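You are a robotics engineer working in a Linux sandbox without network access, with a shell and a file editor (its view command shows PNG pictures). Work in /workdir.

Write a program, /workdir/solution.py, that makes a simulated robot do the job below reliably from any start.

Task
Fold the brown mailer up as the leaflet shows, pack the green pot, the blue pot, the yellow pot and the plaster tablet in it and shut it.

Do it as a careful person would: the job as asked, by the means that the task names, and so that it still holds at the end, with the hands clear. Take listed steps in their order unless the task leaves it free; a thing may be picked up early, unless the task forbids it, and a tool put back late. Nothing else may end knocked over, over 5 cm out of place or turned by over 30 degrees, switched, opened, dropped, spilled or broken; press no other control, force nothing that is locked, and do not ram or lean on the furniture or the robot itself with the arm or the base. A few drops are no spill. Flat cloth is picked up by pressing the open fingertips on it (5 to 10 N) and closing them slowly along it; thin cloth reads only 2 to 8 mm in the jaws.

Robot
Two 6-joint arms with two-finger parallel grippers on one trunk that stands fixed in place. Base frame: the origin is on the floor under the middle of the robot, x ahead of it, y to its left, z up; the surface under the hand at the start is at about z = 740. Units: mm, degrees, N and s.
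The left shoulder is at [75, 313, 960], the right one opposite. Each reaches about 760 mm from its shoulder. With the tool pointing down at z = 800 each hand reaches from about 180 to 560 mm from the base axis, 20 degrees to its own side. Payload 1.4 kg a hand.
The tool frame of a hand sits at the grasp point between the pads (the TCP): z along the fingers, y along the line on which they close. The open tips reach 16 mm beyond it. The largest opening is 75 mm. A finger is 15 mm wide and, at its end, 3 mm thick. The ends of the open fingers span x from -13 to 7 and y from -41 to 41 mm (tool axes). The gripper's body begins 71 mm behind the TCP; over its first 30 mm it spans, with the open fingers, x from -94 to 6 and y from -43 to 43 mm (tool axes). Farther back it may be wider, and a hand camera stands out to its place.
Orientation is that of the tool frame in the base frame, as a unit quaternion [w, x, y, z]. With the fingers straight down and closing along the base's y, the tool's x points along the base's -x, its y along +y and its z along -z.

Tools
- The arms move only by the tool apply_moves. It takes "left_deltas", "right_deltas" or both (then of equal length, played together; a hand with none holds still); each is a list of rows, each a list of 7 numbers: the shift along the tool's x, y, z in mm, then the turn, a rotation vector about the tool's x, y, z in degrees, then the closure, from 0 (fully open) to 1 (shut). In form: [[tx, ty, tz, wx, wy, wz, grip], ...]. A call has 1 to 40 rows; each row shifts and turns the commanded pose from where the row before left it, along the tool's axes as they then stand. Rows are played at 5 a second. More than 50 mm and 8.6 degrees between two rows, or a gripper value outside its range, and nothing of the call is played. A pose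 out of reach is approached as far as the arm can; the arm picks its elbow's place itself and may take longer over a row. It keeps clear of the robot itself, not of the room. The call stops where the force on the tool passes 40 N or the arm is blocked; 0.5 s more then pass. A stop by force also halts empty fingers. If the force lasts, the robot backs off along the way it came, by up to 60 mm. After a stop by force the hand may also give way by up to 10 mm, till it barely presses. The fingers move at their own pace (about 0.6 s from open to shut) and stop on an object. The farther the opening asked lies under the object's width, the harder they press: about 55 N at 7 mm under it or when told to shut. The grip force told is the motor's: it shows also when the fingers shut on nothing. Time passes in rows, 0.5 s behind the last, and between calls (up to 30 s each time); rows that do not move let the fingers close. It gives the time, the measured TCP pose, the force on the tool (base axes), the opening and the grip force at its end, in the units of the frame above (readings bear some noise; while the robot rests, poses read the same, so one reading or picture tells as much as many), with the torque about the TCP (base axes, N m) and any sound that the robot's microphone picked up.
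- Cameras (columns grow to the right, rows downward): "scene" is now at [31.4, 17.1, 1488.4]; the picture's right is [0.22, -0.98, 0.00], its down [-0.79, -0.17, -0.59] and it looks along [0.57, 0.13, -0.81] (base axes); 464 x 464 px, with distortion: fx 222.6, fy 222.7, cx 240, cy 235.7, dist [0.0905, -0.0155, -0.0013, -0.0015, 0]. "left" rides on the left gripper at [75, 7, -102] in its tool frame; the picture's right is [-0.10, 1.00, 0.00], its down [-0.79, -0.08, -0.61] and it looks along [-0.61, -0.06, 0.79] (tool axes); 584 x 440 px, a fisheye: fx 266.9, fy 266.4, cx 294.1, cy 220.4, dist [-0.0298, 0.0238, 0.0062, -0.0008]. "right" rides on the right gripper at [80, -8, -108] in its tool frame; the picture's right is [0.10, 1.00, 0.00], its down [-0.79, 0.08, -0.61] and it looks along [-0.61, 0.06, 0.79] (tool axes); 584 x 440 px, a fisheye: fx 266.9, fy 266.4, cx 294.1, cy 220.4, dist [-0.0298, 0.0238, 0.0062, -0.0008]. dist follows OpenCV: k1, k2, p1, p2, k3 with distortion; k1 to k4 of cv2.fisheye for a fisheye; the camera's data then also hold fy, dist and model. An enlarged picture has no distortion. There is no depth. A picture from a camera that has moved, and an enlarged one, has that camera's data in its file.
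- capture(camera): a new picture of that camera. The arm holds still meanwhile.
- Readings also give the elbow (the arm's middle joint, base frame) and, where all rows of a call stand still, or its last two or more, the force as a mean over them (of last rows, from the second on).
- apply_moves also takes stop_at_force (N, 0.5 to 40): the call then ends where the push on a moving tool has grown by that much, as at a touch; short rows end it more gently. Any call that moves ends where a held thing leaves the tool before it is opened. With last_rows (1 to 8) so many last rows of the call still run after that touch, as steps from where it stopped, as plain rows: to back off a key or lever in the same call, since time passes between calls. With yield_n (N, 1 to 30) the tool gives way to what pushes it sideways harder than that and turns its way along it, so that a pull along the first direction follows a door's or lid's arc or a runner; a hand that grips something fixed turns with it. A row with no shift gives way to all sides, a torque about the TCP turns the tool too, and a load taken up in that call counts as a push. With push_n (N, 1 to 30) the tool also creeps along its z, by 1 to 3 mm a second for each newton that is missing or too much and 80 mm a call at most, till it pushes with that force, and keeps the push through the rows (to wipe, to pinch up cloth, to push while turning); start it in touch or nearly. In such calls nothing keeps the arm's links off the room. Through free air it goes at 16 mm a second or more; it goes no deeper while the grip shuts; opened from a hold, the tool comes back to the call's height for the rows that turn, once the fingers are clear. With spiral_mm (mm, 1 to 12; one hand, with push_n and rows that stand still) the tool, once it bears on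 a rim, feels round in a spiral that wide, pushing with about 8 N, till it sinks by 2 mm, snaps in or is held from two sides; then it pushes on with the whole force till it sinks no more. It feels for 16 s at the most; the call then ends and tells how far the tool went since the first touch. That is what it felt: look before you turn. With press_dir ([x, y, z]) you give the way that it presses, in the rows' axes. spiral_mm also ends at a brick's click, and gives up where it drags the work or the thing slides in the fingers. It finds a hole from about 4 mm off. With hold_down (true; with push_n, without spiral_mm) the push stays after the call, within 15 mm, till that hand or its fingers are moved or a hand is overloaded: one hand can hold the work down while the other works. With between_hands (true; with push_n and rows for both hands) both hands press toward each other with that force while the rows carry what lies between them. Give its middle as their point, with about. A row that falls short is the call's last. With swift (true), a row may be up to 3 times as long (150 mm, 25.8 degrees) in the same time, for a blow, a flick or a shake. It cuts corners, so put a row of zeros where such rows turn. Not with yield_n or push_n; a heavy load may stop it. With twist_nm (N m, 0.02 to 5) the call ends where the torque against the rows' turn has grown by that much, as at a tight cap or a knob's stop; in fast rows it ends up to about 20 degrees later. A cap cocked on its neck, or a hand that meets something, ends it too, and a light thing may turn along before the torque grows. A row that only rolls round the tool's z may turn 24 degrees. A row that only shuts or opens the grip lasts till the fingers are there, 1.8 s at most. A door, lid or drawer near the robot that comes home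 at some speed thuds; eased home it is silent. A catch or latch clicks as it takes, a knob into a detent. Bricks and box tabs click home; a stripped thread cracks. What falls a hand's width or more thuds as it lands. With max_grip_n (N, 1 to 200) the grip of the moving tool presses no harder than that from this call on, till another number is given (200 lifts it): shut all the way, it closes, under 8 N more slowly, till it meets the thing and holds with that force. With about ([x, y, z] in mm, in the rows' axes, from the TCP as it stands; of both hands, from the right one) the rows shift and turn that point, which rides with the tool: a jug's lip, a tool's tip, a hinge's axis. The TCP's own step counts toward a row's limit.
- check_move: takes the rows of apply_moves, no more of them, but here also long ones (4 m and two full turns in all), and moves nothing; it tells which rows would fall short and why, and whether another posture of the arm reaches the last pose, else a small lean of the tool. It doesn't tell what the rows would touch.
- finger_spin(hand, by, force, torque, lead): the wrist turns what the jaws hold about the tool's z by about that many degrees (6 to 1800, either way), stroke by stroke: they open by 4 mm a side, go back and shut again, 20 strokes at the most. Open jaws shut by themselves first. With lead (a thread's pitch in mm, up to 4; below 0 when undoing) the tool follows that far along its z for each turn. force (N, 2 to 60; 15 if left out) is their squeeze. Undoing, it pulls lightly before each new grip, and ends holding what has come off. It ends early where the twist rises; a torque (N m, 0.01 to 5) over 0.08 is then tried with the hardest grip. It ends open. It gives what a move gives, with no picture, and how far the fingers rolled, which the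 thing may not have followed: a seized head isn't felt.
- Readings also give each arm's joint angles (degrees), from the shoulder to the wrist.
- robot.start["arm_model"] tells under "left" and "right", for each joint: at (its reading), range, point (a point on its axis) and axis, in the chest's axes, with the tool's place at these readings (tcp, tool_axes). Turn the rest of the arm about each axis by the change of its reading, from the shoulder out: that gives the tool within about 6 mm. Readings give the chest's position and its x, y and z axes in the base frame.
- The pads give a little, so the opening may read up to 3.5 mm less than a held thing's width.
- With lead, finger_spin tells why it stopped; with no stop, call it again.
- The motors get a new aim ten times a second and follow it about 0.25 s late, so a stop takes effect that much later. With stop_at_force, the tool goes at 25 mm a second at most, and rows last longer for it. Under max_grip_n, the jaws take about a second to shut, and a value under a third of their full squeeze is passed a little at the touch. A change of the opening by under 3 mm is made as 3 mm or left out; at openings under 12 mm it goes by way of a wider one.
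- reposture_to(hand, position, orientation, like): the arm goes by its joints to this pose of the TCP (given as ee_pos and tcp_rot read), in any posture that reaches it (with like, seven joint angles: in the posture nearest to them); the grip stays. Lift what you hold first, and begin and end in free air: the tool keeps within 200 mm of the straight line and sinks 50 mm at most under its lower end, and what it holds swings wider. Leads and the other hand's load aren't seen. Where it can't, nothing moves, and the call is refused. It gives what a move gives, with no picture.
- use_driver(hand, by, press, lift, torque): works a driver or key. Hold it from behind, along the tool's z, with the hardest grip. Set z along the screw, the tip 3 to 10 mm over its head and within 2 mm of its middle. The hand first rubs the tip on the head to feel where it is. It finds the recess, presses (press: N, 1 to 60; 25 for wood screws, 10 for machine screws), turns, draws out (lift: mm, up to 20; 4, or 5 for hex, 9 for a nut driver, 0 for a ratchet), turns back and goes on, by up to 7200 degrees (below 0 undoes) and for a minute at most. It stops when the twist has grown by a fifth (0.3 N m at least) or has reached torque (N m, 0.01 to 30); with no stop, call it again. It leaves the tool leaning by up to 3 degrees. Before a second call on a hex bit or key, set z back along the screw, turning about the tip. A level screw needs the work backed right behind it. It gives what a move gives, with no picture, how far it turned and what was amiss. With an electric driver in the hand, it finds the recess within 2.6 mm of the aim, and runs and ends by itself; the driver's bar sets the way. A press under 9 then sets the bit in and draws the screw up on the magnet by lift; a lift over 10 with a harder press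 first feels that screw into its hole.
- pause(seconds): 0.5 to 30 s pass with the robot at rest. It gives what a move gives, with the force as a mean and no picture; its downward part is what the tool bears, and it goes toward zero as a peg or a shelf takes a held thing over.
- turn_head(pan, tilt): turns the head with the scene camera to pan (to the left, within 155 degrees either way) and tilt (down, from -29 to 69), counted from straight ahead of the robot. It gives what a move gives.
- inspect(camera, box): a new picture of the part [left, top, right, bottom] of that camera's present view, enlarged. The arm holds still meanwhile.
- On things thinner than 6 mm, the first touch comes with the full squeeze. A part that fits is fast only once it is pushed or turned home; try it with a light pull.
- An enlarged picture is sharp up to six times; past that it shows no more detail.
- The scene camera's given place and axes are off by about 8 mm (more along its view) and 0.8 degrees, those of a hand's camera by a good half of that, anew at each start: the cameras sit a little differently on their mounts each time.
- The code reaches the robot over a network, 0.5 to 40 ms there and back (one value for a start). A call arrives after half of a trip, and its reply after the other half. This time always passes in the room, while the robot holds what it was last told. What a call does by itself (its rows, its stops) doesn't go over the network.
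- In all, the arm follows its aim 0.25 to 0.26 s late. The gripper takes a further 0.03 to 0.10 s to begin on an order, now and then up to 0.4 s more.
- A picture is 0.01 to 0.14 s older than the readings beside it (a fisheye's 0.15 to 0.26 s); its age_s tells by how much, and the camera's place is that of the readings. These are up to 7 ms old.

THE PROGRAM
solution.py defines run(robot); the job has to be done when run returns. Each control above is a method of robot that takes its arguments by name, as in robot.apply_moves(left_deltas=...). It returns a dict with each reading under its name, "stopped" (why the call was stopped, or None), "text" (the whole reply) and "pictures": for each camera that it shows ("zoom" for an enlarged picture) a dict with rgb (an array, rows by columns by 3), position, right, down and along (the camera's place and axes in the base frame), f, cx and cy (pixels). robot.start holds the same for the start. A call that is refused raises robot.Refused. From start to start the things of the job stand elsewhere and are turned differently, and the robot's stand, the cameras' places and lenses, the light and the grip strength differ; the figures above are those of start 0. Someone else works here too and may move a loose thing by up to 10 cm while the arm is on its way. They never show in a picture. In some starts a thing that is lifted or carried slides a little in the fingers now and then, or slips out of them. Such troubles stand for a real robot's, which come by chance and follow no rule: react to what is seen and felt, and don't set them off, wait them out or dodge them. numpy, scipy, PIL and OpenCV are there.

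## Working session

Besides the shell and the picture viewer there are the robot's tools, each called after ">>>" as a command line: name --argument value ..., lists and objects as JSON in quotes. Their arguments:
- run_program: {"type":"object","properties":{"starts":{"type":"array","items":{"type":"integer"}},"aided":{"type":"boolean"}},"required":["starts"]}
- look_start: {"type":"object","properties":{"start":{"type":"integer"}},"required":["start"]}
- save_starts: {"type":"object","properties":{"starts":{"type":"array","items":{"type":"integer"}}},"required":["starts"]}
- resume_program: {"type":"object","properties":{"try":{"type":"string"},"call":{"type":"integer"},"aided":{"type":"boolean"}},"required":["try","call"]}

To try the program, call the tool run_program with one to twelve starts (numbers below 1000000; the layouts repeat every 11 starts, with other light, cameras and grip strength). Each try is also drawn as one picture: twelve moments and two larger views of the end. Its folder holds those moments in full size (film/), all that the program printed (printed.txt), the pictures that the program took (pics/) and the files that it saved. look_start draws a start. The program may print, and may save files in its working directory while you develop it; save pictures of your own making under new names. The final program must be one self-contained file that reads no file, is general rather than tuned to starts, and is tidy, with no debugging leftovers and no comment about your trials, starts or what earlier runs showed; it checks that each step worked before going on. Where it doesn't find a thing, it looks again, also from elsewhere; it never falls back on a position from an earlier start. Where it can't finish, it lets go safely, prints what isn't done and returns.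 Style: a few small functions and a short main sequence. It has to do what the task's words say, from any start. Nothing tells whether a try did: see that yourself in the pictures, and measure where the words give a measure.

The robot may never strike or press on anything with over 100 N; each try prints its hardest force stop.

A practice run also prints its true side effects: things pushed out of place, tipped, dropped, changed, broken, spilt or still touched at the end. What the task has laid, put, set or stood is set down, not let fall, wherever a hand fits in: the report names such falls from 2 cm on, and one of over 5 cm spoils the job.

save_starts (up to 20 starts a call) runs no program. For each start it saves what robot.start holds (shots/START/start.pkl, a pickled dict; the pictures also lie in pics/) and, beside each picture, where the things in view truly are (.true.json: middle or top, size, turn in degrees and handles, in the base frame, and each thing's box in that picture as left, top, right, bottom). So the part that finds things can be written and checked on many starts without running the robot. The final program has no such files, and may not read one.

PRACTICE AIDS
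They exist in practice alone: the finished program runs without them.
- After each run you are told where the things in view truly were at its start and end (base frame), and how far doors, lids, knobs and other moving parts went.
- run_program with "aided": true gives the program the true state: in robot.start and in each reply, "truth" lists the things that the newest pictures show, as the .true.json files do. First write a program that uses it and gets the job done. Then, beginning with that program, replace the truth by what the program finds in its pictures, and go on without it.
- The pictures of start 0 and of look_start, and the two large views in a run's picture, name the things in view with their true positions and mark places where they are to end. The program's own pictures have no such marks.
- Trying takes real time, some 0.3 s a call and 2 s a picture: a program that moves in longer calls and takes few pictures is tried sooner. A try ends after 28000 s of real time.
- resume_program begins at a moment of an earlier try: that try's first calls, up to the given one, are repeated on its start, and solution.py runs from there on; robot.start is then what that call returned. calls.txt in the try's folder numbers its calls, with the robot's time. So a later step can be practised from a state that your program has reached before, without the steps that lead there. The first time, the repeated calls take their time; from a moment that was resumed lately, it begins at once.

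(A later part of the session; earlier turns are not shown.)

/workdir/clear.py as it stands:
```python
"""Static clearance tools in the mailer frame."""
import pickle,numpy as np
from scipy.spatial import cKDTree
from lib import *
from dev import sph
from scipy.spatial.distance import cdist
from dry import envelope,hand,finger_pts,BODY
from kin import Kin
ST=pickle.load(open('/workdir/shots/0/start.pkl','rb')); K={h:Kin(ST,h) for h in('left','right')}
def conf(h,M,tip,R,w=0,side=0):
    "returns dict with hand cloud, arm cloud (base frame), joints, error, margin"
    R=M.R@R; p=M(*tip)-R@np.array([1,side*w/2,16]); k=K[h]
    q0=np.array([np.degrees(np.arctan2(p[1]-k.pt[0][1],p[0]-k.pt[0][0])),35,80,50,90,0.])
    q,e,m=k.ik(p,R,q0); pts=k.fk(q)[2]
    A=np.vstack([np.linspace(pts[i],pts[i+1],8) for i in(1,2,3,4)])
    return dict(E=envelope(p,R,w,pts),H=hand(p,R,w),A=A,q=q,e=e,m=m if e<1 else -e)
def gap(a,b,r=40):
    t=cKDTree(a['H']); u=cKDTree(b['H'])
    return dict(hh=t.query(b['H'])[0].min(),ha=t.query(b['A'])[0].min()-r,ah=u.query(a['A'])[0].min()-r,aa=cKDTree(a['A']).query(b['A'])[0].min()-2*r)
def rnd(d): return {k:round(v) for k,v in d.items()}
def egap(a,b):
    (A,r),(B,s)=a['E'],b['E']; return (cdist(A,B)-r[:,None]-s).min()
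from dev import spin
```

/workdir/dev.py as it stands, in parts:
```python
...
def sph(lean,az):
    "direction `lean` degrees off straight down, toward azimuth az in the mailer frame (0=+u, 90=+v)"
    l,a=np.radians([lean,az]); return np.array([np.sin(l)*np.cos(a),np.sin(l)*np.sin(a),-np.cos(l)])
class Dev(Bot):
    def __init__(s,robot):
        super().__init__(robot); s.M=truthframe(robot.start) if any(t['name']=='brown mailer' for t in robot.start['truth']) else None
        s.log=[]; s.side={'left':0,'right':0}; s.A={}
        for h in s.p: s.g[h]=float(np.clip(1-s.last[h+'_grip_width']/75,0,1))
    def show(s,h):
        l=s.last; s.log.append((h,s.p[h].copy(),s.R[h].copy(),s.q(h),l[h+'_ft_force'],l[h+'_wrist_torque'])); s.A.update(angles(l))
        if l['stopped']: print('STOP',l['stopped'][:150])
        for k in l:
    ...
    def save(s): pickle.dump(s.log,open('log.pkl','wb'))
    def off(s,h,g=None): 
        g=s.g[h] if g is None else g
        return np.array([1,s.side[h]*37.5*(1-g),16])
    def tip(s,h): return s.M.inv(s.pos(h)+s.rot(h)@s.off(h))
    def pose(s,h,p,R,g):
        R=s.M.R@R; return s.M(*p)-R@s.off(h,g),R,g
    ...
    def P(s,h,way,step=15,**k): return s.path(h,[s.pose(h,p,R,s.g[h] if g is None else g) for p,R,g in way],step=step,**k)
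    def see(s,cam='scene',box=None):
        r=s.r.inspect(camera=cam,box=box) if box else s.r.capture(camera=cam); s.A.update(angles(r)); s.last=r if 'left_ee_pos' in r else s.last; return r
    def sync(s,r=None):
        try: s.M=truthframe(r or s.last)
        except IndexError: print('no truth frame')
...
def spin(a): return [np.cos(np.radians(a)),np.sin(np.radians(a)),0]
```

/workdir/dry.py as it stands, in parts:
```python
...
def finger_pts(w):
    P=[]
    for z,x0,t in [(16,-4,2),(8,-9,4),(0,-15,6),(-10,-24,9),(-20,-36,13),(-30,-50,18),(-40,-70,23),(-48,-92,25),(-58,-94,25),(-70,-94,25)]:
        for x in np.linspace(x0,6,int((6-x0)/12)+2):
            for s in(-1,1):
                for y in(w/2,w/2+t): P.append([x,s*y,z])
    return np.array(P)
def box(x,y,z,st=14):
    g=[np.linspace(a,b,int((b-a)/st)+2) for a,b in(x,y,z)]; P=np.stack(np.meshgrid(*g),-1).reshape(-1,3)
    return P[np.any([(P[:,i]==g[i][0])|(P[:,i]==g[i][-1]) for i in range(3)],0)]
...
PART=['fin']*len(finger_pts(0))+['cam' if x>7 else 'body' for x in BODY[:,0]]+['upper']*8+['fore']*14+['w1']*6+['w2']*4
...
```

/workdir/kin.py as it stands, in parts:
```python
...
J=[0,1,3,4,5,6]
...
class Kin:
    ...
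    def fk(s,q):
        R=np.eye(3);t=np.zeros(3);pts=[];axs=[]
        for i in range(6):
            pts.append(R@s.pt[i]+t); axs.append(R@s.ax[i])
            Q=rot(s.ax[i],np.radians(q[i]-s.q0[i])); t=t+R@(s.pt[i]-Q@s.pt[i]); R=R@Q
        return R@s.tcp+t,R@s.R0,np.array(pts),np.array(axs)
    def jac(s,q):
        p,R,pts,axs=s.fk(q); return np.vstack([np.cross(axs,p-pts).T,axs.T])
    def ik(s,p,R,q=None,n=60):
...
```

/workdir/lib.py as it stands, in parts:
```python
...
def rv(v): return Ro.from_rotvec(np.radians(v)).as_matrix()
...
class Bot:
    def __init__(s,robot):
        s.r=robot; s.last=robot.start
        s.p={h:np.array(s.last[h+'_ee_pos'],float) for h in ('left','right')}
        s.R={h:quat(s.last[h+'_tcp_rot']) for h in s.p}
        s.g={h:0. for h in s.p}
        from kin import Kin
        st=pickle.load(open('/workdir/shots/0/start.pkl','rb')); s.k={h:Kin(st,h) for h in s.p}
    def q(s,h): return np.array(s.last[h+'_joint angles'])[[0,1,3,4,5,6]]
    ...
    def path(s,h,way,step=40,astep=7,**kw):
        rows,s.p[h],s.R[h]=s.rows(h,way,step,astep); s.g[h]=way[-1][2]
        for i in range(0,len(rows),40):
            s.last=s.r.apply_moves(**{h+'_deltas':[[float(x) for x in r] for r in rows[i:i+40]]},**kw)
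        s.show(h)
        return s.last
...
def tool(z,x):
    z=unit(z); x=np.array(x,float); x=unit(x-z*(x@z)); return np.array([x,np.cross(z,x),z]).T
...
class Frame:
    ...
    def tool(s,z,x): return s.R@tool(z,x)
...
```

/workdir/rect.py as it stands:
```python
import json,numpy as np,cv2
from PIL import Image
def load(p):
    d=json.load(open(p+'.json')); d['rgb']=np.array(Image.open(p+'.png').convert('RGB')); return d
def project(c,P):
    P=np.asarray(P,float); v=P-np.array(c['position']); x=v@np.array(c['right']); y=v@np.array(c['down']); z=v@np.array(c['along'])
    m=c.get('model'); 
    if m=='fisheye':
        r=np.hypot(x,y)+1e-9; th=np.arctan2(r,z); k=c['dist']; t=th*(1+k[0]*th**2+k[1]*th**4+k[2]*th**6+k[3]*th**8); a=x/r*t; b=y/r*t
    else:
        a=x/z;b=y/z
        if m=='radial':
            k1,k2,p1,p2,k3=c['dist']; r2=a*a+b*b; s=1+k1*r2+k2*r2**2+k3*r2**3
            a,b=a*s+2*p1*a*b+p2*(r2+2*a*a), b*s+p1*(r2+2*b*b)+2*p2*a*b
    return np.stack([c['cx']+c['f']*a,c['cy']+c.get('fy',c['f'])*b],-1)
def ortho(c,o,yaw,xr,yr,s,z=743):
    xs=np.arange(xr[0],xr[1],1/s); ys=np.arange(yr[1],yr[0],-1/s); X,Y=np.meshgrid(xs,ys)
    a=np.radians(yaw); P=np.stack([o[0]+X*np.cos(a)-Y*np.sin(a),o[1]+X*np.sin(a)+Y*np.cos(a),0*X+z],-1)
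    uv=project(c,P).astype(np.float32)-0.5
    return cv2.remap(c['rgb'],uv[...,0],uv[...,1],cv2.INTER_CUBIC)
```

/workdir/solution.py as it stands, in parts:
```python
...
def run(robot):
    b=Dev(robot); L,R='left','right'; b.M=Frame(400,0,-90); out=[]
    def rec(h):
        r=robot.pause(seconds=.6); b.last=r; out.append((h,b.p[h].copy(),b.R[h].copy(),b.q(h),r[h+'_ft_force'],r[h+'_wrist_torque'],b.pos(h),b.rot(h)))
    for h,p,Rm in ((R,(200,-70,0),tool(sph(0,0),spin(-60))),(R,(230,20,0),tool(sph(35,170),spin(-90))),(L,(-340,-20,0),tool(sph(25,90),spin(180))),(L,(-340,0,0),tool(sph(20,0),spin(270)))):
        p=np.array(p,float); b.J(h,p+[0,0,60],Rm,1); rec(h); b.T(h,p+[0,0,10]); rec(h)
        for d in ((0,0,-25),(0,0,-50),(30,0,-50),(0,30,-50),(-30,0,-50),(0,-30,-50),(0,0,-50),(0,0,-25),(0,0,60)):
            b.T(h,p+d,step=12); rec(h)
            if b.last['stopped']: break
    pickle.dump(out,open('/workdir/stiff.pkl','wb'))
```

```bash
cd /workdir && cat > t3.py <<'E'
import pickle,numpy as np
from lib import *
from kin import Kin
import matplotlib; matplotlib.use('Agg'); import matplotlib.pyplot as plt
np.set_printoptions(precision=2)
st=pickle.load(open('shots/0/start.pkl','rb')); K={h:Kin(st,h) for h in('left','right')}
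X=[];Y=[]
for h,p,R,q,F,T,pp,RR in pickle.load(open('stiff.pkl','rb')):
    q=K[h].ik(pp,RR,q)[0]; J=K[h].jac(q); J[:3]/=1000; X.append(np.radians(K[h].ik(p,R,q)[0]-q)); Y.append(-J.T@np.r_[F,T])
X=np.array(X);Y=np.array(Y)
f,ax=plt.subplots(2,3,figsize=(10,6))
for i in range(6):
    k=X[:,i]@Y[:,i]/(X[:,i]@X[:,i]); print(i,round(k,1),'resid',np.std(Y[:,i]-k*X[:,i]).round(2)); ax.flat[i].scatter(np.degrees(X[:,i]),Y[:,i],c=np.arange(len(X))//11,s=12)
plt.savefig('m.png',dpi=80)
E
python3 t3.py
```

```text
Traceback (most recent call last):
  File "/workdir/t3.py", line 4, in <module>
    import matplotlib; matplotlib.use('Agg'); import matplotlib.pyplot as plt
    ^^^^^^^^^^^^^^^^^
ModuleNotFoundError: No module named 'matplotlib'
```

```bash
cd /workdir && cat > t3.py <<'E'
import pickle,numpy as np
from lib import *
from kin import Kin
np.set_printoptions(precision=1)
st=pickle.load(open('shots/0/start.pkl','rb')); K={h:Kin(st,h) for h in('left','right')}
X=[];Y=[]
for h,p,R,q,F,T,pp,RR in pickle.load(open('stiff.pkl','rb')):
    q=K[h].ik(pp,RR,q)[0]; J=K[h].jac(q); J[:3]/=1000; X.append(np.radians(K[h].ik(p,R,q)[0]-q)); Y.append(-J.T@np.r_[F,T])
    print(h[0],p.round(),'e',pp-p,'F',np.array(F),'dq',np.degrees(X[-1]),'tau',Y[-1])
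E
python3 t3.py | cut -c1-190; cat runs/021_start0/calls.txt | grep -n -i stop
```

```text
r [ 331. -200.  816.] e [3.  0.8 4.4] F [ 1.2 -0.7  2.6] dq [ 0.1  0.4  0.7 -0.6  0.1  0.3] tau [ 0.3  0.8  0.7  0.1 -0.1  0.1]
r [ 331. -200.  766.] e [2.8 0.9 4.7] F [0.9 0.  0.9] dq [ 0.   0.6  0.5 -0.7  0.1  0.2] tau [ 0.   0.4  0.4  0.1 -0.   0.1]
r [ 331. -200.  731.] e [ 3.6  1.2 23.2] F [-3.3 -2.  17.6] dq [ 0.1  3.8  1.  -4.3  0.1  0.2] tau [ 0.2  4.2  0.8 -1.5 -0.1  0.1]
r [ 331. -200.  706.] e [ 2.1  0.7 44.1] F [-4.2 -2.4 33.1] dq [  0.1   6.6   2.4 -10.3   0.1   0.2] tau [ 0.2  8.3  2.2 -2.5 -0.2  0. ]
r [ 331. -230.  706.] e [ 1.6 25.1 44.2] F [ 0.5  6.  34. ] dq [ -1.5   6.4   3.5 -10.5   4.9  -2.3] tau [-1.6  9.3  4.8 -1.3  1.  -0.4]
r [ 361. -200.  706.] e [-23.5   0.3  46.8] F [-4.3 -1.  29.5] dq [  0.2   6.    1.6 -14.    3.   -0.5] tau [-0.2  7.4  1.6 -2.9  0.3 -0.1]
r [ 331. -170.  706.] e [  3.2 -24.2  46.7] F [ 3.7 -3.2 31.5] dq [  1.3   5.8   3.1 -12.9  -5.4   1.2] tau [ 1.3  9.   4.4 -1.5 -1.2  0.3]
r [ 301. -200.  706.] e [27.7  0.3 43.6] F [ 3.1  2.9 34.9] dq [-0.4  6.8  4.1 -8.1 -4.5 -0. ] tau [-0.4  9.8  5.9 -0.5 -0.5  0.1]
r [ 331. -200.  706.] e [ 2.4  0.1 43.9] F [-3.3  1.4 32.7] dq [ -0.6   6.6   2.3 -10.1  -1.4  -0.2] tau [-0.7  8.6  3.2 -1.9  0.1 -0.1]
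r [ 331. -200.  731.] e [ 4.2  1.  23.2] F [ 3.4  2.6 17.1] dq [-0.5  2.9  2.4 -5.8 -1.1 -0.2] tau [-0.4  5.5  3.9  0.2 -0.   0. ]
r [ 331. -200.  816.] e [-3.3 -2.7 -5.1] F [-1.6  0.2 -2. ] dq [-0.1 -0.9 -0.3  0.1 -0.7 -0. ] tau [-0.2 -0.7 -0.8 -0.2  0.1 -0.1]
r [ 419. -239.  813.] e [-0.9 -0.3  1.1] F [-1.3  1.3  1.6] dq [-0.1  0.3 -0.  -0.4 -0.5  0.2] tau [-0.6  0.3 -0.3 -0.4  0.2 -0.1]
r [ 419. -239.  763.] e [ 3.5 -0.8  4.1] F [1.4 0.8 1.9] dq [-0.1  0.7  0.3 -0.2 -0.5  0.1] tau [-0.2  0.8  0.7  0.2  0.2 -0.1]
r [ 419. -239.  728.] e [ 3.2  2.5 27.6] F [-0.6  0.3  0. ] dq [-0.2  4.2  0.1 -3.5  0.5 -0.3] tau [-0.1 -0.2 -0.3 -0.2  0.1 -0.1]
r [ 419. -239.  703.] e [ 4.6  2.9 48.1] F [-7.2 -1.  10.6] dq [ 0.4  7.1 -0.4 -6.   2.4 -0.3] tau [-0.2  2.1 -1.2 -1.8  0.8 -0.2]
r [ 419. -269.  703.] e [ 4.7 23.2 47.3] F [-3.5  6.9  6.7] dq [-1.5  6.  -0.6 -4.4  5.7 -2. ] tau [-2.6  1.3 -0.8 -1.2  1.6 -0.5]
r [ 449. -239.  703.] e [-22.9  -1.   47.4] F [-11.2  -4.2  11.8] dq [  1.3   6.3  -1.3 -11.3   2.2  -0.2] tau [ 0.8  1.9 -2.3 -2.7  0.5 -0. ]
r [ 419. -209.  703.] e [  7.9 -23.6  49. ] F [  0.2 -13.5  15.6] dq [ 3.4  7.5  1.  -9.2 -0.8  0.6] tau [ 4.8  5.3  2.6 -0.3 -0.4  0.1]
r [ 389. -239.  703.] e [35.  2. 49.] F [ 5.2 -1.8  8.1] dq [ 0.4  6.8  1.9 -1.9  3.1 -1.3] tau [ 1.1  3.7  3.3  0.9  0.5 -0.3]
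r [ 419. -239.  703.] e [ 7.2  2.4 48.2] F [-4.8 -2.1 10.2] dq [ 0.8  6.8 -0.2 -5.6  3.1 -0.8] tau [ 0.4  2.5 -0.3 -1.2  0.8 -0.2]
r [ 419. -239.  728.] e [ 7.   2.8 25.4] F [ 3.4 -1.  -0.9] dq [ 0.2  3.4  0.4 -2.4  1.9 -0.8] tau [ 0.6  0.4  1.2  0.7 -0.1  0. ]
r [ 419. -239.  813.] e [-0.7  0.8 18.7] F [-0.9 -1.1 -2.2] dq [ 0.1  2.1  1.1 -3.5  0.5 -0.1] tau [ 0.4 -0.8 -0.7 -0.1 -0.3  0.1]
l [373. 339. 815.] e [-1.6 -0.1 -2. ] F [ 3.3  0.1 -1. ] dq [ 0.2 -0.4  0.4 -0.9  0.5 -0.1] tau [-0.1  0.1  1.   0.6  0.1  0.1]
l [373. 339. 765.] e [ 1.7 -0.1  2.9] F [0.3 0.6 1.9] dq [ 0.2  0.7  0.2 -0.5  0.3 -0.1] tau [ 0.2  0.5  0.5  0.2 -0.1  0. ]
l [373. 339. 730.] e [ 2.1  1.  25.7] F [-2.3 -1.1  3.1] dq [-0.8  6.8 -1.1 -3.9 -1.9 -0.1] tau [-0.2  0.5 -0.4 -0.1 -0.  -0. ]
l [373. 339. 705.] e [ 1.2  0.9 50.2] F [-1.1 -2.1  4.1] dq [-1.5 14.1 -2.4 -9.6 -3.1 -0.2] tau [-0.6  1.   0.3  0.2  0.1  0.1]
l [373. 309. 705.] e [ 1.9  5.8 50.1] F [-3.3  2.2  3.2] dq [-0.5 13.7 -2.7 -8.5 -3.   0.5] tau [ 0.7  0.3 -0.9 -0.3 -0.6 -0. ]
l [403. 339. 705.] e [-24.1 -20.9  51.3] F [ 0.2 -0.3  3.3] dq [ -3.9  16.6  -4.3 -14.6  -0.1  -2.3] tau [-0.1  0.9  0.6  0.2 -0.   0.1]
l [373. 369. 705.] e [-19.2 -21.2  50.6] F [ 2.8 -2.4 -1.8] dq [ -4.   18.   -4.3 -15.4  -0.5  -1.9] tau [-0.7  0.   0.8  0.4  0.4  0. ]
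l [343. 339. 705.] e [-23.6 -15.6  50.6] F [ 3.3  1.  -3. ] dq [ -4.1  21.3  -4.1 -19.8  -0.8  -2.2] tau [ 0.1 -0.1  0.9  0.4 -0.   0.1]
l [373. 339. 705.] e [-24.5 -17.7  52.8] F [-3.4 -0.7  2.7] dq [ -4.1  19.1  -5.  -15.9  -0.9  -2.4] tau [-0.1  0.1 -0.9 -0.4 -0.  -0.1]
l [373. 339. 730.] e [-27.1 -17.3  47.9] F [-1.8  0.4 -3.5] dq [ -4.   17.9  -3.1 -17.6  -0.8  -2.3] tau [ 0.1 -1.2 -1.5 -0.6  0.1 -0.1]
l [373. 339. 815.] e [-23.  -17.6  46.1] F [ 0.9  0.4 -2.6] dq [ -4.   12.5   3.1 -18.5  -0.8  -2.3] tau [ 0.1 -0.5 -0.4  0.   0.  -0. ]
l [401. 345. 815.] e [-20.6 -18.5  51.5] F [-6.1 -1.4 -0.5] dq [-2.7  7.9 -0.4 -9.  -1.  -0.7] tau [-0.3 -0.7 -2.  -1.3 -0.1  0. ]
l [401. 345. 765.] e [-19.3 -17.8  55.3] F [-0.5  0.2  2.7] dq [-2.6  9.3 -2.  -8.7 -1.  -0.7] tau [ 0.1  0.7  0.2 -0.3  0.  -0. ]
l [401. 345. 730.] e [-20.4 -17.9  55.5] F [-0.1 -0.4  1.7] dq [-2.6 10.4 -4.1 -7.6 -1.  -0.6] tau [-0.2  0.5  0.2 -0.2  0.1 -0. ]
l [401. 345. 705.] e [-21.4 -17.8  54.3] F [-0.4 -0.3  2. ] dq [-2.5 10.8 -5.6 -6.5 -1.  -0.6] tau [-0.1  0.4  0.  -0.3  0.1 -0. ]
l [401. 315. 705.] e [-22.7 -10.1  50.8] F [3.6 3.5 1.1] dq [-1.6  9.9 -4.6 -7.2 -1.2 -0.4] tau [ 1.   1.1  1.7  0.8 -0.4  0.2]
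l [431. 345. 705.] e [-24.1 -18.5  51.3] F [-4.3 -1.5  1.3] dq [-2.4 10.5 -7.1 -4.8 -1.1 -1.1] tau [-0.3 -0.4 -1.5 -1.1  0.1 -0.1]
l [401. 375. 705.] e [-11.6 -22.   50.8] F [ 5.2  0.1 -0.2] dq [-2.4  9.8 -5.2 -4.7  0.9 -1.2] tau [-0.2  1.   2.   1.2  0.3 -0. ]
l [371. 345. 705.] e [-16.5 -14.6  50.7] F [4.4 2.2 0. ] dq [-1.8 10.3 -4.5 -6.6  0.1 -0.3] tau [ 0.5  1.   2.   1.1 -0.   0.1]
l [401. 345. 705.] e [-24.  -18.1  52.7] F [-5.1 -0.6  1.2] dq [-2.  10.9 -6.5 -5.8 -0.1 -0.5] tau [-0.1 -0.6 -1.8 -1.2 -0.  -0. ]
l [401. 345. 730.] e [-27.9 -18.9  43.9] F [-0.1  0.1 -2. ] dq [-2.   8.7 -5.1 -6.6 -0.1 -0.5] tau [-0.  -0.6 -0.2  0.2 -0.1  0.1]
l [401. 345. 815.] e [-22.9 -18.6  43.9] F [ 0.4  1.6 -1.9] dq [-2.2  6.4 -0.5 -8.9 -0.1 -0.6] tau [ 0.5 -0.4  0.   0.4 -0.3  0.1]
```

```bash
cd /workdir && python3 - <<'E'
s=open('dev.py').read()
s=s.replace("""    def see(s,""","""    def aim(s,h,p,R,g,F,q,fr=1):
        k=s.k[h]; P,Q,g=s.pose(h,p,R,g); q1,e,m=k.ik(P,Q,q); assert e<1 and m>0,(h,p,q1,e,m)
        d=q1-q; s.dirn[h]=np.where(np.abs(d)>.15,np.sign(d),s.dirn[h])
        F=s.M.R@np.array(F,float); J=k.jac(q1); J[:3]/=1000
        dq=np.degrees(J.T@np.r_[F,np.cross(Q@s.off(h,g)/1000,F)]/KP)+fr*FRIC*s.dirn[h]
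        return q1,(*k.fk(q1+dq)[:2],g)
    def W(s,h,way,step=15,astep=7,fr=.8,**kw):
        "way: (tip,R,g,F); None keeps the last"
        q=s.qd.get(h); q=s.q(h) if q is None else q; out=[]
        for w in way:
            w=list(w)+[None]*(4-len(w)); o=s.want.get(h)
            p,R,g,F=[a if a is not None else o[i] for i,a in enumerate(w[:3])]+[w[3] if w[3] is not None else (0,0,0)]
            q,c=s.aim(h,p,R,g,F,q,fr); out.append(c); s.want[h]=(np.array(p,float),R,g,F)
        s.qd[h]=q; return s.path(h,out,step=step,astep=astep,**kw)
    def G(s,h,p,R,g=None,**k):
        g=s.g[h] if g is None else g; r=s.J(h,p,R,g,**k); s.want[h]=(np.array(p,float),R,g,(0,0,0)); s.qd[h]=s.k[h].ik(s.p[h],s.R[h],s.q(h))[0]; return r
    def see(s,""").replace("s.log=[];","s.log=[]; s.want={}; s.qd={}; s.dirn={h:np.zeros(6) for h in s.p};")
s=s.replace("class Dev","KP=np.array([80,80,80,10,10,10.]); FRIC=np.array([.25,.8,.65,.6,.5,.3])\nclass Dev")
open('dev.py','w').write(s)
E
cat > solution.py <<'E'
import sys,os; sys.path.insert(0,'/workdir')
from dev import *
def run(robot):
    b=Dev(robot); L,R='left','right'
    RL=tool(sph(28,0),spin(200))
    b.G(L,(5,75,70),RL,1); b.W(L,[((5,75,10),)]); b.W(L,[((5,75,0),)],step=4); b.W(L,[((5,75,2),None,None,(0,0,-28))]); print('holder',b.tip(L),b.last['left_ft_force'],b.box())
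    def RR(tilt,roll,yaw=0): return rv([0,0,yaw])@rv([tilt,0,0])@rv([0,roll,0])@tool([0,0,-1],[1,0,0])
    b.side[R]=-np.sign(RR(12,0)[2,1]); U=60
    b.G(R,(U+30,-112,60),RR(12,10),0); b.see(R)
    for tilt,roll,yaw in ((5,0,0),(12,0,0),(20,0,0),(8,20,0),(8,0,-20),(0,0,-50)):
        b.sync(); Q=RR(tilt,roll,yaw)
        b.W(R,[((U,-110,30),Q,0),((U,-110,8),)]); b.W(R,[((U,-110,0),None,None,(0,0,-3))],step=4); z0=b.tip(R)[2]
        b.W(R,[((U,-100,z0),None,None,(0,0,-3)),((U,-100,z0),None,None,(0,7,-3))],step=8); t=b.tip(R); out=f'{tilt,roll,yaw} z0 {z0:.1f} v {t[1]:.1f}'
        for z in(0,3,6,10,15,22):
            b.W(R,[((U,t[1],z0+z),None,None,(0,7,.5))],step=8); out+=f' | {b.tip(R)[1]:.0f},{b.tip(R)[2]:.0f}:{b.A["back"]:.1f}'
        print(out,b.box()); b.W(R,[((U,-110,40),)])
    b.save()
E
python3 dry.py 0
```

```text
!! call 7 {'gap': (-14, 'body', 'fin', 3)}
!! call 8 {'gap': (-13, 'body', 'fin', 0)}
!! call 9 {'gap': (-27, 'body', 'body', 5)}
!! call 10 {'gap': (-43, 'body', 'w1', 6)}
!! call 11 {'gap': (-43, 'body', 'w1', 0)}
!! call 12 {'gap': (-37, 'w1', 'w1', 0)}
!! call 13 {'gap': (-38, 'w1', 'w1', 0)}
!! call 14 {'gap': (-38, 'w1', 'w1', 0)}
!! call 15 {'gap': (-40, 'w1', 'w1', 0)}
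!! call 16 {'gap': (-33, 'fore', 'w1', 0)}
!! call 17 {'gap': (-5, 'body', 'fin', 2)}
!! call 18 {'gap': (-3, 'body', 'fin', 0)}
!! call 19 {'gap': (-24, 'body', 'body', 8)}
!! call 20 {'gap': (-27, 'body', 'body', 4)}
!! call 21 {'gap': (-26, 'body', 'body', 0)}
!! call 22 {'gap': (-26, 'body', 'body', 0)}
!! call 23 {'gap': (-27, 'body', 'body', 0)}
!! call 24 {'gap': (-27, 'body', 'body', 0)}
!! call 25 {'gap': (-26, 'w2', 'body', 0)}
!! call 26 {'gap': (-27, 'body', 'body', 0)}
!! call 29 {'gap': (-18, 'body', 'fin', 7)}
!! call 30 {'gap': (-27, 'body', 'body', 5)}
!! call 31 {'gap': (-26, 'body', 'body', 0)}
!! call 32 {'gap': (-25, 'body', 'body', 0)}
!! call 33 {'gap': (-27, 'body', 'body', 0)}
!! call 34 {'gap': (-24, 'body', 'body', 0)}
!! call 35 {'gap': (-25, 'body', 'body', 0)}
!! call 36 {'gap': (-22, 'body', 'body', 0)}
!! call 39 {'gap': (-18, 'body', 'fin', 6)}
!! call 40 {'gap': (-27, 'body', 'body', 7)}
!! call 41 {'gap': (-27, 'body', 'body', 0)}
!! call 42 {'gap': (-25, 'body', 'body', 0)}
!! call 43 {'gap': (-25, 'body', 'body', 0)}
!! call 44 {'gap': (-25, 'body', 'body', 0)}
!! call 45 {'gap': (-26, 'body', 'body', 0)}
!! call 46 {'gap': (-24, 'body', 'body', 0)}
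!! call 47 {'gap': (-15, 'body', 'fin', 5)}
!! call 48 {'gap': (-16, 'body', 'fin', 0)}
!! call 49 {'gap': (-27, 'body', 'body', 4)}
!! call 50 {'gap': (-45, 'body', 'w1', 6)}
!! call 51 {'gap': (-44, 'body', 'w1', 0)}
!! call 52 {'gap': (-39, 'w1', 'w1', 0)}
!! call 53 {'gap': (-39, 'w1', 'w1', 0)}
!! call 54 {'gap': (-39, 'w1', 'w1', 0)}
!! call 55 {'gap': (-41, 'w1', 'w1', 0)}
!! call 56 {'gap': (-33, 'w1', 'w1', 0)}
!! call 57 {'gap': (-16, 'body', 'fin', 1)}
!! call 58 {'gap': (-2, 'body', 'body', 0)}
!! call 59 {'gap': (-26, 'body', 'body', 6)}
!! call 60 {'gap': (-28, 'body', 'w1', 2)}
!! call 61 {'gap': (-27, 'body', 'body', 1)}
!! call 62 {'gap': (-26, 'body', 'body', 0)}
!! call 63 {'gap': (-26, 'body', 'body', 0)}
!! call 64 {'gap': (-26, 'body', 'body', 0)}
!! call 65 {'gap': (-26, 'body', 'body', 0)}
!! call 66 {'gap': (-26, 'body', 'body', 0)}
calls 66 time 93
```

```bash
cd /workdir && sed -i 's/sph(28,0),spin(200)/sph(30,-20),spin(235)/; s/(5,75,/(-12,75,/g; s/U=60/U=65/; s/RR(12,10),0)/RR(12,10),.15)/; s/,Q,0)/,Q,.15)/; s/,(0,0,-50))/,(3,10,-35))/' solution.py && python3 dry.py 0 | awk 'NR%3==0'
```

```text
Traceback (most recent call last):
  File "/workdir/dry.py", line 63, in <module>
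    with contextlib.redirect_stdout(out): runpy.run_path(sys.argv[2] if len(sys.argv)>2 else 'solution.py')['run'](f)
                                          ~~~~~~~~~~~~~~~~~~~~~~~~~~~~~~~~~~~~~~~~~~~~~~~~~~~~~~~~~~~~~~~~~~~~~~~~^^^
  File "solution.py", line 6, in run
    b.G(L,(-12,75,70),RL,1); b.W(L,[((-12,75,10),)]); b.W(L,[((-12,75,0),)],step=4); b.W(L,[((-12,75,2),None,None,(0,0,-28))]); print('holder',b.tip(L),b.last['left_ft_force'],b.box())
    ~~~^^^^^^^^^^^^^^^^^^^^
  File "/workdir/dev.py", line 45, in G
    g=s.g[h] if g is None else g; r=s.J(h,p,R,g,**k); s.want[h]=(np.array(p,float),R,g,(0,0,0)); s.qd[h]=s.k[h].ik(s.p[h],s.R[h],s.q(h))[0]; return r
                                    ~~~^^^^^^^^^^^^^
  File "/workdir/dev.py", line 25, in J
    g=s.g[h] if g is None else g; return s.goj(h,*s.pose(h,p,R,g),**k)
                                         ~~~~~^^^^^^^^^^^^^^^^^^^^^^^^
  File "/workdir/lib.py", line 20, in goj
    assert e<1 and m>0,(q1,e,m)
           ^^^^^^^^^^^
AssertionError: (array([ 19.1,  76.3,  22. ,  83.2,  60.1, -18.6]), np.float64(27.840770529523446), np.float64(4.812846873425457))
```

```bash
cd /workdir && sed -i 's/sph(30,-20),spin(235)/sph(30,5),spin(255)/; s/(-12,75,/(-20,75,/g' solution.py && python3 dry.py 0 | awk 'NR%3==0'
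```

```text
!! call 11 {'gap': (-13, 'body', 'body', 0)}
!! call 14 {'gap': (-9, 'body', 'body', 0)}
!! call 20 {'gap': (-8, 'body', 'body', 5)}
!! call 23 {'gap': (-4, 'body', 'body', 0)}
!! call 31 {'gap': (-1, 'body', 'body', 0)}
!! call 52 {'gap': (-8, 'body', 'body', 0)}
!! call 55 {'gap': (-3, 'body', 'body', 0)}
```

```bash
cd /workdir && sed -i 's/(-20,75,/(-28,80,/g; s/(0,7,/(0,6,/g; s/(0,0,-28)/(0,0,-30)/' solution.py && python3 dry.py 0 | awk 'NR%3==0'
```

```text
!! call 12 {'gap': (-2, 'body', 'body', 0)}
```

>>> run_program --starts '[0]' --aided true

```text
start 0: the program ran to its end; ended at 83 s after 66 calls; force stops 0; side effects: post box back is still touched; picture: runs/022_start0/film.png
truly, at the start (base frame, mm): brown mailer middle [416.0, 61.0, 741.0], turned -94.0 degrees; green pot middle [593.0, 257.0, 754.0], turned 108.0 degrees; brown mailer inside top [420.0, 60.0, 743.0], turned -94.0 degrees; blue pot middle [528.0, 335.0, 754.0], turned 101.0 degrees; yellow pot middle [586.0, -125.0, 754.0], turned 15.0 degrees; plaster tablet middle [559.0, -211.0, 750.0], turned -95.0 degrees; tall blue weir middle [500.0, -400.0, 784.0], turned -90.0 degrees; middle yellow weir middle [500.0, -440.0, 779.0], turned -90.0 degrees; trap lid middle [388.0, -595.0, 753.0], turned -90.0 degrees; low green weir middle [500.0, -360.0, 774.0], turned -90.0 degrees; trap tank middle [570.0, -609.0, 792.0], turned -90.0 degrees; brown mailer left inner wall middle [428.0, 246.0, 741.0], turned to 0.0 degrees (shut 90.0, open 0.0); brown mailer right inner wall middle [404.0, -125.0, 741.0], turned to 0.0 degrees (shut 90.0, open 0.0); brown mailer left wall top middle [426.0, 218.0, 741.0], turned to 0.0 degrees (shut 90.0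, open 0.0); plate middle [680.0, 690.0, 831.0], turned 90.0 degrees; brown mailer left front ear middle [351.0, 186.0, 741.0], turned to -0.0 degrees (shut 90.0, open 0.0)
truly, at the end (base frame, mm): brown mailer middle [417.0, 60.0, 742.0], turned -93.0 degrees; green pot middle [593.0, 257.0, 754.0], turned 108.0 degrees; brown mailer inside top [421.0, 60.0, 743.0], turned -93.0 degrees; blue pot middle [528.0, 335.0, 754.0], turned 101.0 degrees; yellow pot middle [586.0, -125.0, 754.0], turned 15.0 degrees; plaster tablet middle [559.0, -211.0, 750.0], turned -95.0 degrees; brown mailer back wall middle [491.0, 56.0, 741.0], turned to 0.0 degrees (shut 90.0, open 0.0); brown mailer right front ear middle [337.0, -57.0, 742.0], turned to -0.0 degrees (shut 90.0, open 0.0); brown mailer lid middle [564.0, 52.0, 741.0], turned to 0.1 degrees (shut 90.0, open 0.0); brown mailer left back ear middle [496.0, 177.0, 742.0], turned to 0.3 degrees (shut 90.0, open 0.0); brown mailer left lid wing middle [571.0, 162.0, 742.0], turned to 0.4 degrees (shut 90.0, open 0.0); brown mailer right outer wall middle [409.0, -69.0, 742.0], turned to 0.0 degrees (shut 90.0, open 0.0); brown mailer front wall middle [342.0, 64.0, 742.0], turned to -0.1 degrees (shut 90.0, open 0.0); brown mailer right wall top middle [408.0, -98.0, 742.0], turned to 0.0 degrees (shut 90.0, open 0.0); brown mailer left outer wall middle [424.0, 189.0, 742.0], turned to 0.8 degrees (shut 90.0, open 0.0); brown mailer right inner wall middle [406.0, -125.0, 742.0], turned to -0.0 degrees (shut 90.0, open 0.0)
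truly, parts that move: brown mailer left inner wall turns from 90 (shut) to 0 (open) degrees: 0 at the start, 0 to 0 on the way, 0 at the end; brown mailer right inner wall turns from 90 (shut) to 0 (open) degrees: 0 at the start, 0 to 0 on the way, -0 at the end; brown mailer left wall top turns from 90 (shut) to 0 (open) degrees: 0 at the start, 0 to 0 on the way, -0 at the end; brown mailer left front ear turns from 90 (shut) to 0 (open) degrees: -0 at the start, -0 to -0 on the way, -0 at the end; brown mailer back wall turns from 90 (shut) to 0 (open) degrees: -0 at the start, -0 to 6.8 on the way, 0 at the end; brown mailer left back ear turns from 90 (shut) to 0 (open) degrees: 0 at the start, 0 to 0.3 on the way, 0.3 at the end; brown mailer lid turns from 90 (shut) to 0 (open) degrees: -0 at the start, -0 to 0.1 on the way, 0.1 at the end; brown mailer left lid wing turns from 90 (shut) to 0 (open) degrees: 0 at the start, 0 to 0.4 on the way, 0.4 at the end
holder [-33.3  77.   -3.2] [-1.6, -0.6, 27.6]  box[0 0 2] yaw-94.0 tilt0
(5, 0, 0) z0 1.3 v -100.3 | -100,2:0.0 | -100,4:0.3 | -100,5:0.6 | -99,9:2.1 | -99,13:3.6 | -98,20:6.1  box[1 0 7] yaw-94.0 tilt6
(12, 0, 0) z0 2.3 v -100.4 | -100,4:0.0 | -99,5:0.3 | -99,8:1.4 | -99,12:3.1 | -99,16:4.6 | -98,22:6.4  box[0 1 7] yaw-94.0 tilt6
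(20, 0, 0) z0 3.5 v -100.5 | -100,5:0.1 | -100,6:0.5 | -100,8:1.2 | -100,12:2.8 | -99,16:4.3 | -99,23:6.8  box[0 1 7] yaw-93.0 tilt7
(8, 20, 0) z0 4.5 v -100.0 | -99,5:0.1 | -99,6:0.2 | -99,9:1.3 | -99,13:2.7 | -99,17:4.2 | -98,23:6.6  box[0 1 7] yaw-93.0 tilt7
(8, 0, -20) z0 1.5 v -101.4 | -101,2:0.1 | -101,3:0.1 | -101,5:0.9 | -101,9:2.2 | -100,14:4.2 | -100,20:6.5  box[0 1 7] yaw-93.0 tilt7
(3, 10, -35) z0 2.2 v -101.9 | -102,4:-0.0 | -102,4:-0.0 | -75,13:0.0 | -65,20:0.0 | -65,25:0.0 | -65,32:0.0  box[0 1 2] yaw-93.0 tilt0
```

```bash
cd /workdir && cat > t1.py <<'E'
from clear import *
def RR(tilt,roll): return rv([tilt,0,0])@rv([0,roll,0])@tool([0,0,-1],[1,0,0])
def low(c): return round(c['H'][len(finger_pts(0)):,2].min()-740)
print('front wall by right hand: margins at 90,141,150')
for x0,y0 in((375,0),(375,60),(440,0),(440,60)):
    M=Frame(x0,y0,-90)
    print(x0,y0,[(lam,[(round(c['m']),low(c)) for a in(141,150) for c in [conf('right',M,(45,-49-22*np.cos(np.radians(a)),22*np.sin(np.radians(a))),RR(90-a,lam))]]) for lam in(20,30,40,50)])
print('lid by left hand')
for flip in(0,1):
  for x0,y0 in((375,0),(375,60),(440,0),(440,60)):
    M=Frame(x0,y0,-90)
    for lam in(35,50,65):
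      print(flip,x0,y0,lam,[(a,round(c['m']),low(c),round(c['q'][5])) for a in(30,60,90,141,150) for c in [conf('left',M,(-75,49+120*np.cos(np.radians(a)),120*np.sin(np.radians(a))),rv([a-90,0,0])@rv([0,-lam,0])@tool([0,0,-1],[2*flip-1,0,0]))]])
E
python3 t1.py
```

```text
front wall by right hand: margins at 90,141,150
375 0 [(20, [(-124, 25), (-149, 10)]), (30, [(-15, 21), (-159, 6)]), (40, [(9, 7), (-59, 0)]), (50, [(22, -10), (4, -14)])]
375 60 [(20, [(-108, 25), (-140, 10)]), (30, [(-70, 21), (-94, 6)]), (40, [(13, 7), (-89, 0)]), (50, [(23, -10), (14, -14)])]
440 0 [(20, [(-140, 25), (-167, 10)]), (30, [(-111, 21), (-147, 6)]), (40, [(-68, 7), (-116, 0)]), (50, [(-25, -10), (-52, -14)])]
440 60 [(20, [(-77, 25), (-112, 10)]), (30, [(-91, 21), (-124, 6)]), (40, [(-49, 7), (-76, 0)]), (50, [(-11, -10), (-47, -14)])]
lid by left hand
0 375 0 35 [(30, -142, 53, -71), (60, -72, 120, -69), (90, 48, 152, -62), (141, 9, 77, -61), (150, -29, 53, -65)]
0 375 0 50 [(30, -142, 35, -73), (60, -59, 85, -70), (90, 41, 112, -64), (141, 5, 52, -67), (150, -153, 35, -70)]
0 375 0 65 [(30, -100, 16, -67), (60, 15, 52, -68), (90, 26, 74, -63), (141, -45, 28, -69), (150, -200, 16, -73)]
0 375 60 35 [(30, -166, 53, -79), (60, -92, 120, -77), (90, 43, 152, -72), (141, -4, 77, -68), (150, -116, 53, -70)]
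0 375 60 50 [(30, -174, 35, -80), (60, -106, 85, -80), (90, 39, 112, -77), (141, -11, 52, -75), (150, -191, 35, -77)]
0 375 60 65 [(30, -128, 16, -75), (60, -22, 52, -85), (90, 23, 74, -83), (141, 4, 28, -82), (150, -154, 16, -84)]
0 440 0 35 [(30, -168, 53, -69), (60, -85, 120, -71), (90, 37, 152, -66), (141, 20, 77, -67), (150, 5, 53, -70)]
0 440 0 50 [(30, -141, 35, -66), (60, -57, 85, -70), (90, 40, 112, -68), (141, 17, 52, -71), (150, -37, 35, -74)]
0 440 0 65 [(30, -117, 16, -62), (60, -37, 52, -68), (90, 25, 74, -67), (141, 11, 28, -73), (150, -59, 16, -76)]
0 440 60 35 [(30, -175, 53, -75), (60, -106, 120, -78), (90, 34, 152, -75), (141, 13, 77, -74), (150, -22, 53, -76)]
0 440 60 50 [(30, -155, 35, -75), (60, -80, 85, -79), (90, 39, 112, -79), (141, 13, 52, -79), (150, -51, 35, -80)]
0 440 60 65 [(30, -143, 16, -74), (60, -66, 52, -82), (90, 23, 74, -84), (141, 19, 28, -84), (150, -18, 16, -85)]
1 375 0 35 [(30, -147, 27, 101), (60, -32, 91, 101), (90, 12, 129, 106), (141, 7, 48, 106), (150, -141, 27, 104)]
1 375 0 50 [(30, -129, 11, 99), (60, 10, 63, 100), (90, 14, 97, 104), (141, 3, 28, 102), (150, -112, 11, 100)]
1 375 0 65 [(30, -95, -4, 100), (60, 16, 36, 102), (90, 13, 67, 105), (141, 3, 9, 101), (150, -64, -4, 99)]
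1 375 60 35 [(30, -171, 27, 96), (60, -55, 91, 93), (90, 23, 129, 95), (141, 3, 48, 96), (150, -136, 27, 95)]
1 375 60 50 [(30, -154, 11, 94), (60, 0, 63, 89), (90, 29, 97, 89), (141, 12, 28, 89), (150, -57, 11, 89)]
1 375 60 65 [(30, -131, -4, 91), (60, 7, 36, 85), (90, 23, 67, 83), (141, 20, 9, 82), (150, 4, -4, 83)]
1 440 0 35 [(30, -174, 27, 102), (60, -62, 91, 102), (90, 15, 129, 103), (141, 15, 48, 103), (150, -4, 27, 101)]
1 440 0 50 [(30, -144, 11, 104), (60, -46, 63, 100), (90, 16, 97, 102), (141, 18, 28, 100), (150, 0, 11, 98)]
1 440 0 65 [(30, -106, -4, 107), (60, -13, 36, 100), (90, 15, 67, 103), (141, 19, 9, 99), (150, 4, -4, 97)]
1 440 60 35 [(30, -186, 27, 97), (60, -89, 91, 94), (90, 24, 129, 94), (141, 18, 48, 94), (150, -3, 27, 94)]
1 440 60 50 [(30, -162, 11, 98), (60, -72, 63, 91), (90, 29, 97, 89), (141, 27, 28, 89), (150, 7, 11, 89)]
1 440 60 65 [(30, -133, -4, 99), (60, -56, 36, 87), (90, 23, 67, 84), (141, 20, 9, 84), (150, 18, -4, 85)]
```

```bash
cd /workdir && cat > t1.py <<'E'
from clear import *
from dry import PART
def RR(tilt,roll,fl=0): return rv([tilt,0,0])@rv([0,-roll,0])@tool([0,0,-1],[2*fl-1,0,0])
def low(c): return round(c['H'][len(finger_pts(0)):,2].min()-740)
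def plate(c):
    P,r=c['E']; return (np.linalg.norm(np.maximum(0,np.maximum([-60,-380,880]-P,P-[130,380,925])),axis=1)-np.minimum(r,45))[np.array(PART)!='upper'].min()
def mm(cs): return f"{min(c['m'] for c in cs):4.0f}/{min(plate(c) for c in cs):3.0f}"
for x0,y0 in((375,-40),(375,40),(430,-40),(430,40)):
  for az in(25,35,45,60,90):
    M=Frame(x0,y0,az-90)
    f=[mm([conf('left',M,(-45,-49-22*np.cos(np.radians(a)),22*np.sin(np.radians(a))),RR(90-a,lam)) for a in(70,90,120,141,152)]) for lam in(0,15,30,40)]
    l=[mm([conf('left',M,(-75,49+120*np.cos(np.radians(a)),120*np.sin(np.radians(a))),RR(a-90,lam)) for a in(35,60,90,120,141,150)]) for lam in(30,45,60)]
    print(x0,y0,az,'front',*f,' lid',*l)
E
python3 t1.py
```

```text
375 -40 25 front -110/ 57   -2/ 54   22/ 52   19/ 34  lid  -79/-42   11/-45  -61/-45
375 -40 35 front -108/ 46   26/ 37   23/ 47   24/ 32  lid    6/-43   22/-45    4/-45
375 -40 45 front   13/ 41   25/ 27   27/ 46   32/ 33  lid   24/-35   22/-45   23/-45
375 -40 60 front    8/ 44   30/ 23   37/ 40   16/ 38  lid    6/ -9   19/-43   13/-45
375 -40 90 front  -47/ 52  -43/ 54   10/ 44    1/ 29  lid -162/ -8 -160/-23 -216/-45
375 40 25 front -125/ 57   -3/ 54   24/ 52   20/ 28  lid -146/-42  -87/-45 -205/-45
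375 40 35 front  -51/ 46   18/ 37   23/ 47   19/ 26  lid  -55/-43   16/-45 -103/-45
375 40 45 front    9/ 41   26/ 27   22/ 46   23/ 29  lid   16/-34   22/-45    3/-45
375 40 60 front   27/ 44   26/ 23   30/ 40   18/ 38  lid   26/ -8   19/-43   10/-45
375 40 90 front    8/ 90   26/ 54    0/ 44  -76/ 16  lid -182/ -2 -168/-12 -326/-45
430 -40 25 front -131/112  -70/108   18/ 99   19/ 76  lid  -94/ -7  -31/-21  -42/-23
430 -40 35 front  -87/101  -11/ 91   22/ 99   22/ 72  lid  -38/  4   22/-24    3/-31
430 -40 45 front  -40/ 96   25/ 80   25/ 86   29/ 73  lid   21/ 18   23/-18   18/-35
430 -40 60 front  -15/ 84   28/ 76   36/ 77   28/ 84  lid   17/ 35   19/  9   22/-28
430 -40 90 front  -57/ 86  -29/ 88   11/ 60   10/ 72  lid -154/ 31  -96/ 20 -142/-32
430 40 25 front -149/112  -60/108    6/ 93   21/ 70  lid -102/-15  -81/-31 -183/-45
430 40 35 front -105/101  -10/ 91   23/ 93   19/ 65  lid -113/ -3    3/-31  -95/-45
430 40 45 front -101/ 96   24/ 80   22/ 86   22/ 66  lid    1/ 15   22/-25   -6/-41
430 40 60 front   23/ 99   25/ 76   28/ 77   33/ 78  lid   24/ 35   21/  5   20/-33
430 40 90 front  -25/ 87   20/109   14/ 90    0/ 70  lid -138/ 18 -132/ 22 -145/-24
```

```bash
cd /workdir
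python3 - <<'E'
import json,glob
for n in range(11):
    T={}
    for f in glob.glob(f'shots/{n}/pics/*.true.json'):
        for t in json.load(open(f))['things']:
            if 'centre' in t and 'mailer ' not in t['name']: T[t['name']]=t
    print(n,'; '.join(f"{k[:11]} {v['centre'][0]:.0f},{v['centre'][1]:.0f}" for k,v in sorted(T.items())))
E
```

```text
0 blue pot 528,335; brown maile 416,61; green pot 593,257; low green w 500,-360; middle yell 500,-440; plaster tab 559,-211; plate 680,690; tall blue w 500,-400; trap lid 388,-595; trap tank 570,-609; yellow pot 586,-125
1 blue pot 406,400; brown maile 437,119; green pot 666,391; low green w 550,-310; middle yell 550,-390; plaster tab 485,-141; tall blue w 550,-350; trap lid 438,-545; yellow pot 614,-112
2 blue pot 583,287; brown maile 436,67; green pot 342,322; plaster tab 340,-190; yellow pot 532,-233
3 blue pot 538,375; brown maile 546,142; green pot 653,344; low green w 550,-360; middle yell 550,-440; plaster tab 590,-258; tall blue w 550,-400; trap lid 438,-595; yellow pot 485,-148
4 blue pot 499,378; brown maile 490,81; green pot 663,235; plaster tab 512,-251; trap lid 488,-545; yellow pot 496,-136
5 blue pot 615,246; brown maile 441,-25; green pot 515,218; low green w 550,-410; middle yell 550,-490; plaster tab 435,-302; tall blue w 550,-450; trap lid 438,-645; yellow pot 630,-264
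6 blue pot 561,302; brown maile 400,-26; green pot 348,265; plaster tab 426,-239; yellow pot 297,-377
7 blue pot 625,227; brown maile 482,59; green pot 510,243; plaster tab 548,-275; yellow pot 387,-287
8 blue pot 394,297; brown maile 362,94; green pot 274,293; plaster tab 337,-213; yellow pot 589,-264
9 blue pot 415,406; brown maile 374,130; green pot 277,379; plaster tab 337,-110; yellow pot 312,-234
10 blue pot 337,216; brown maile 557,-10; green pot 452,253; low green w 500,-460; middle yell 500,-540; plaster tab 375,-225; tall blue w 500,-500; trap lid 388,-695; yellow pot 463,-281
```

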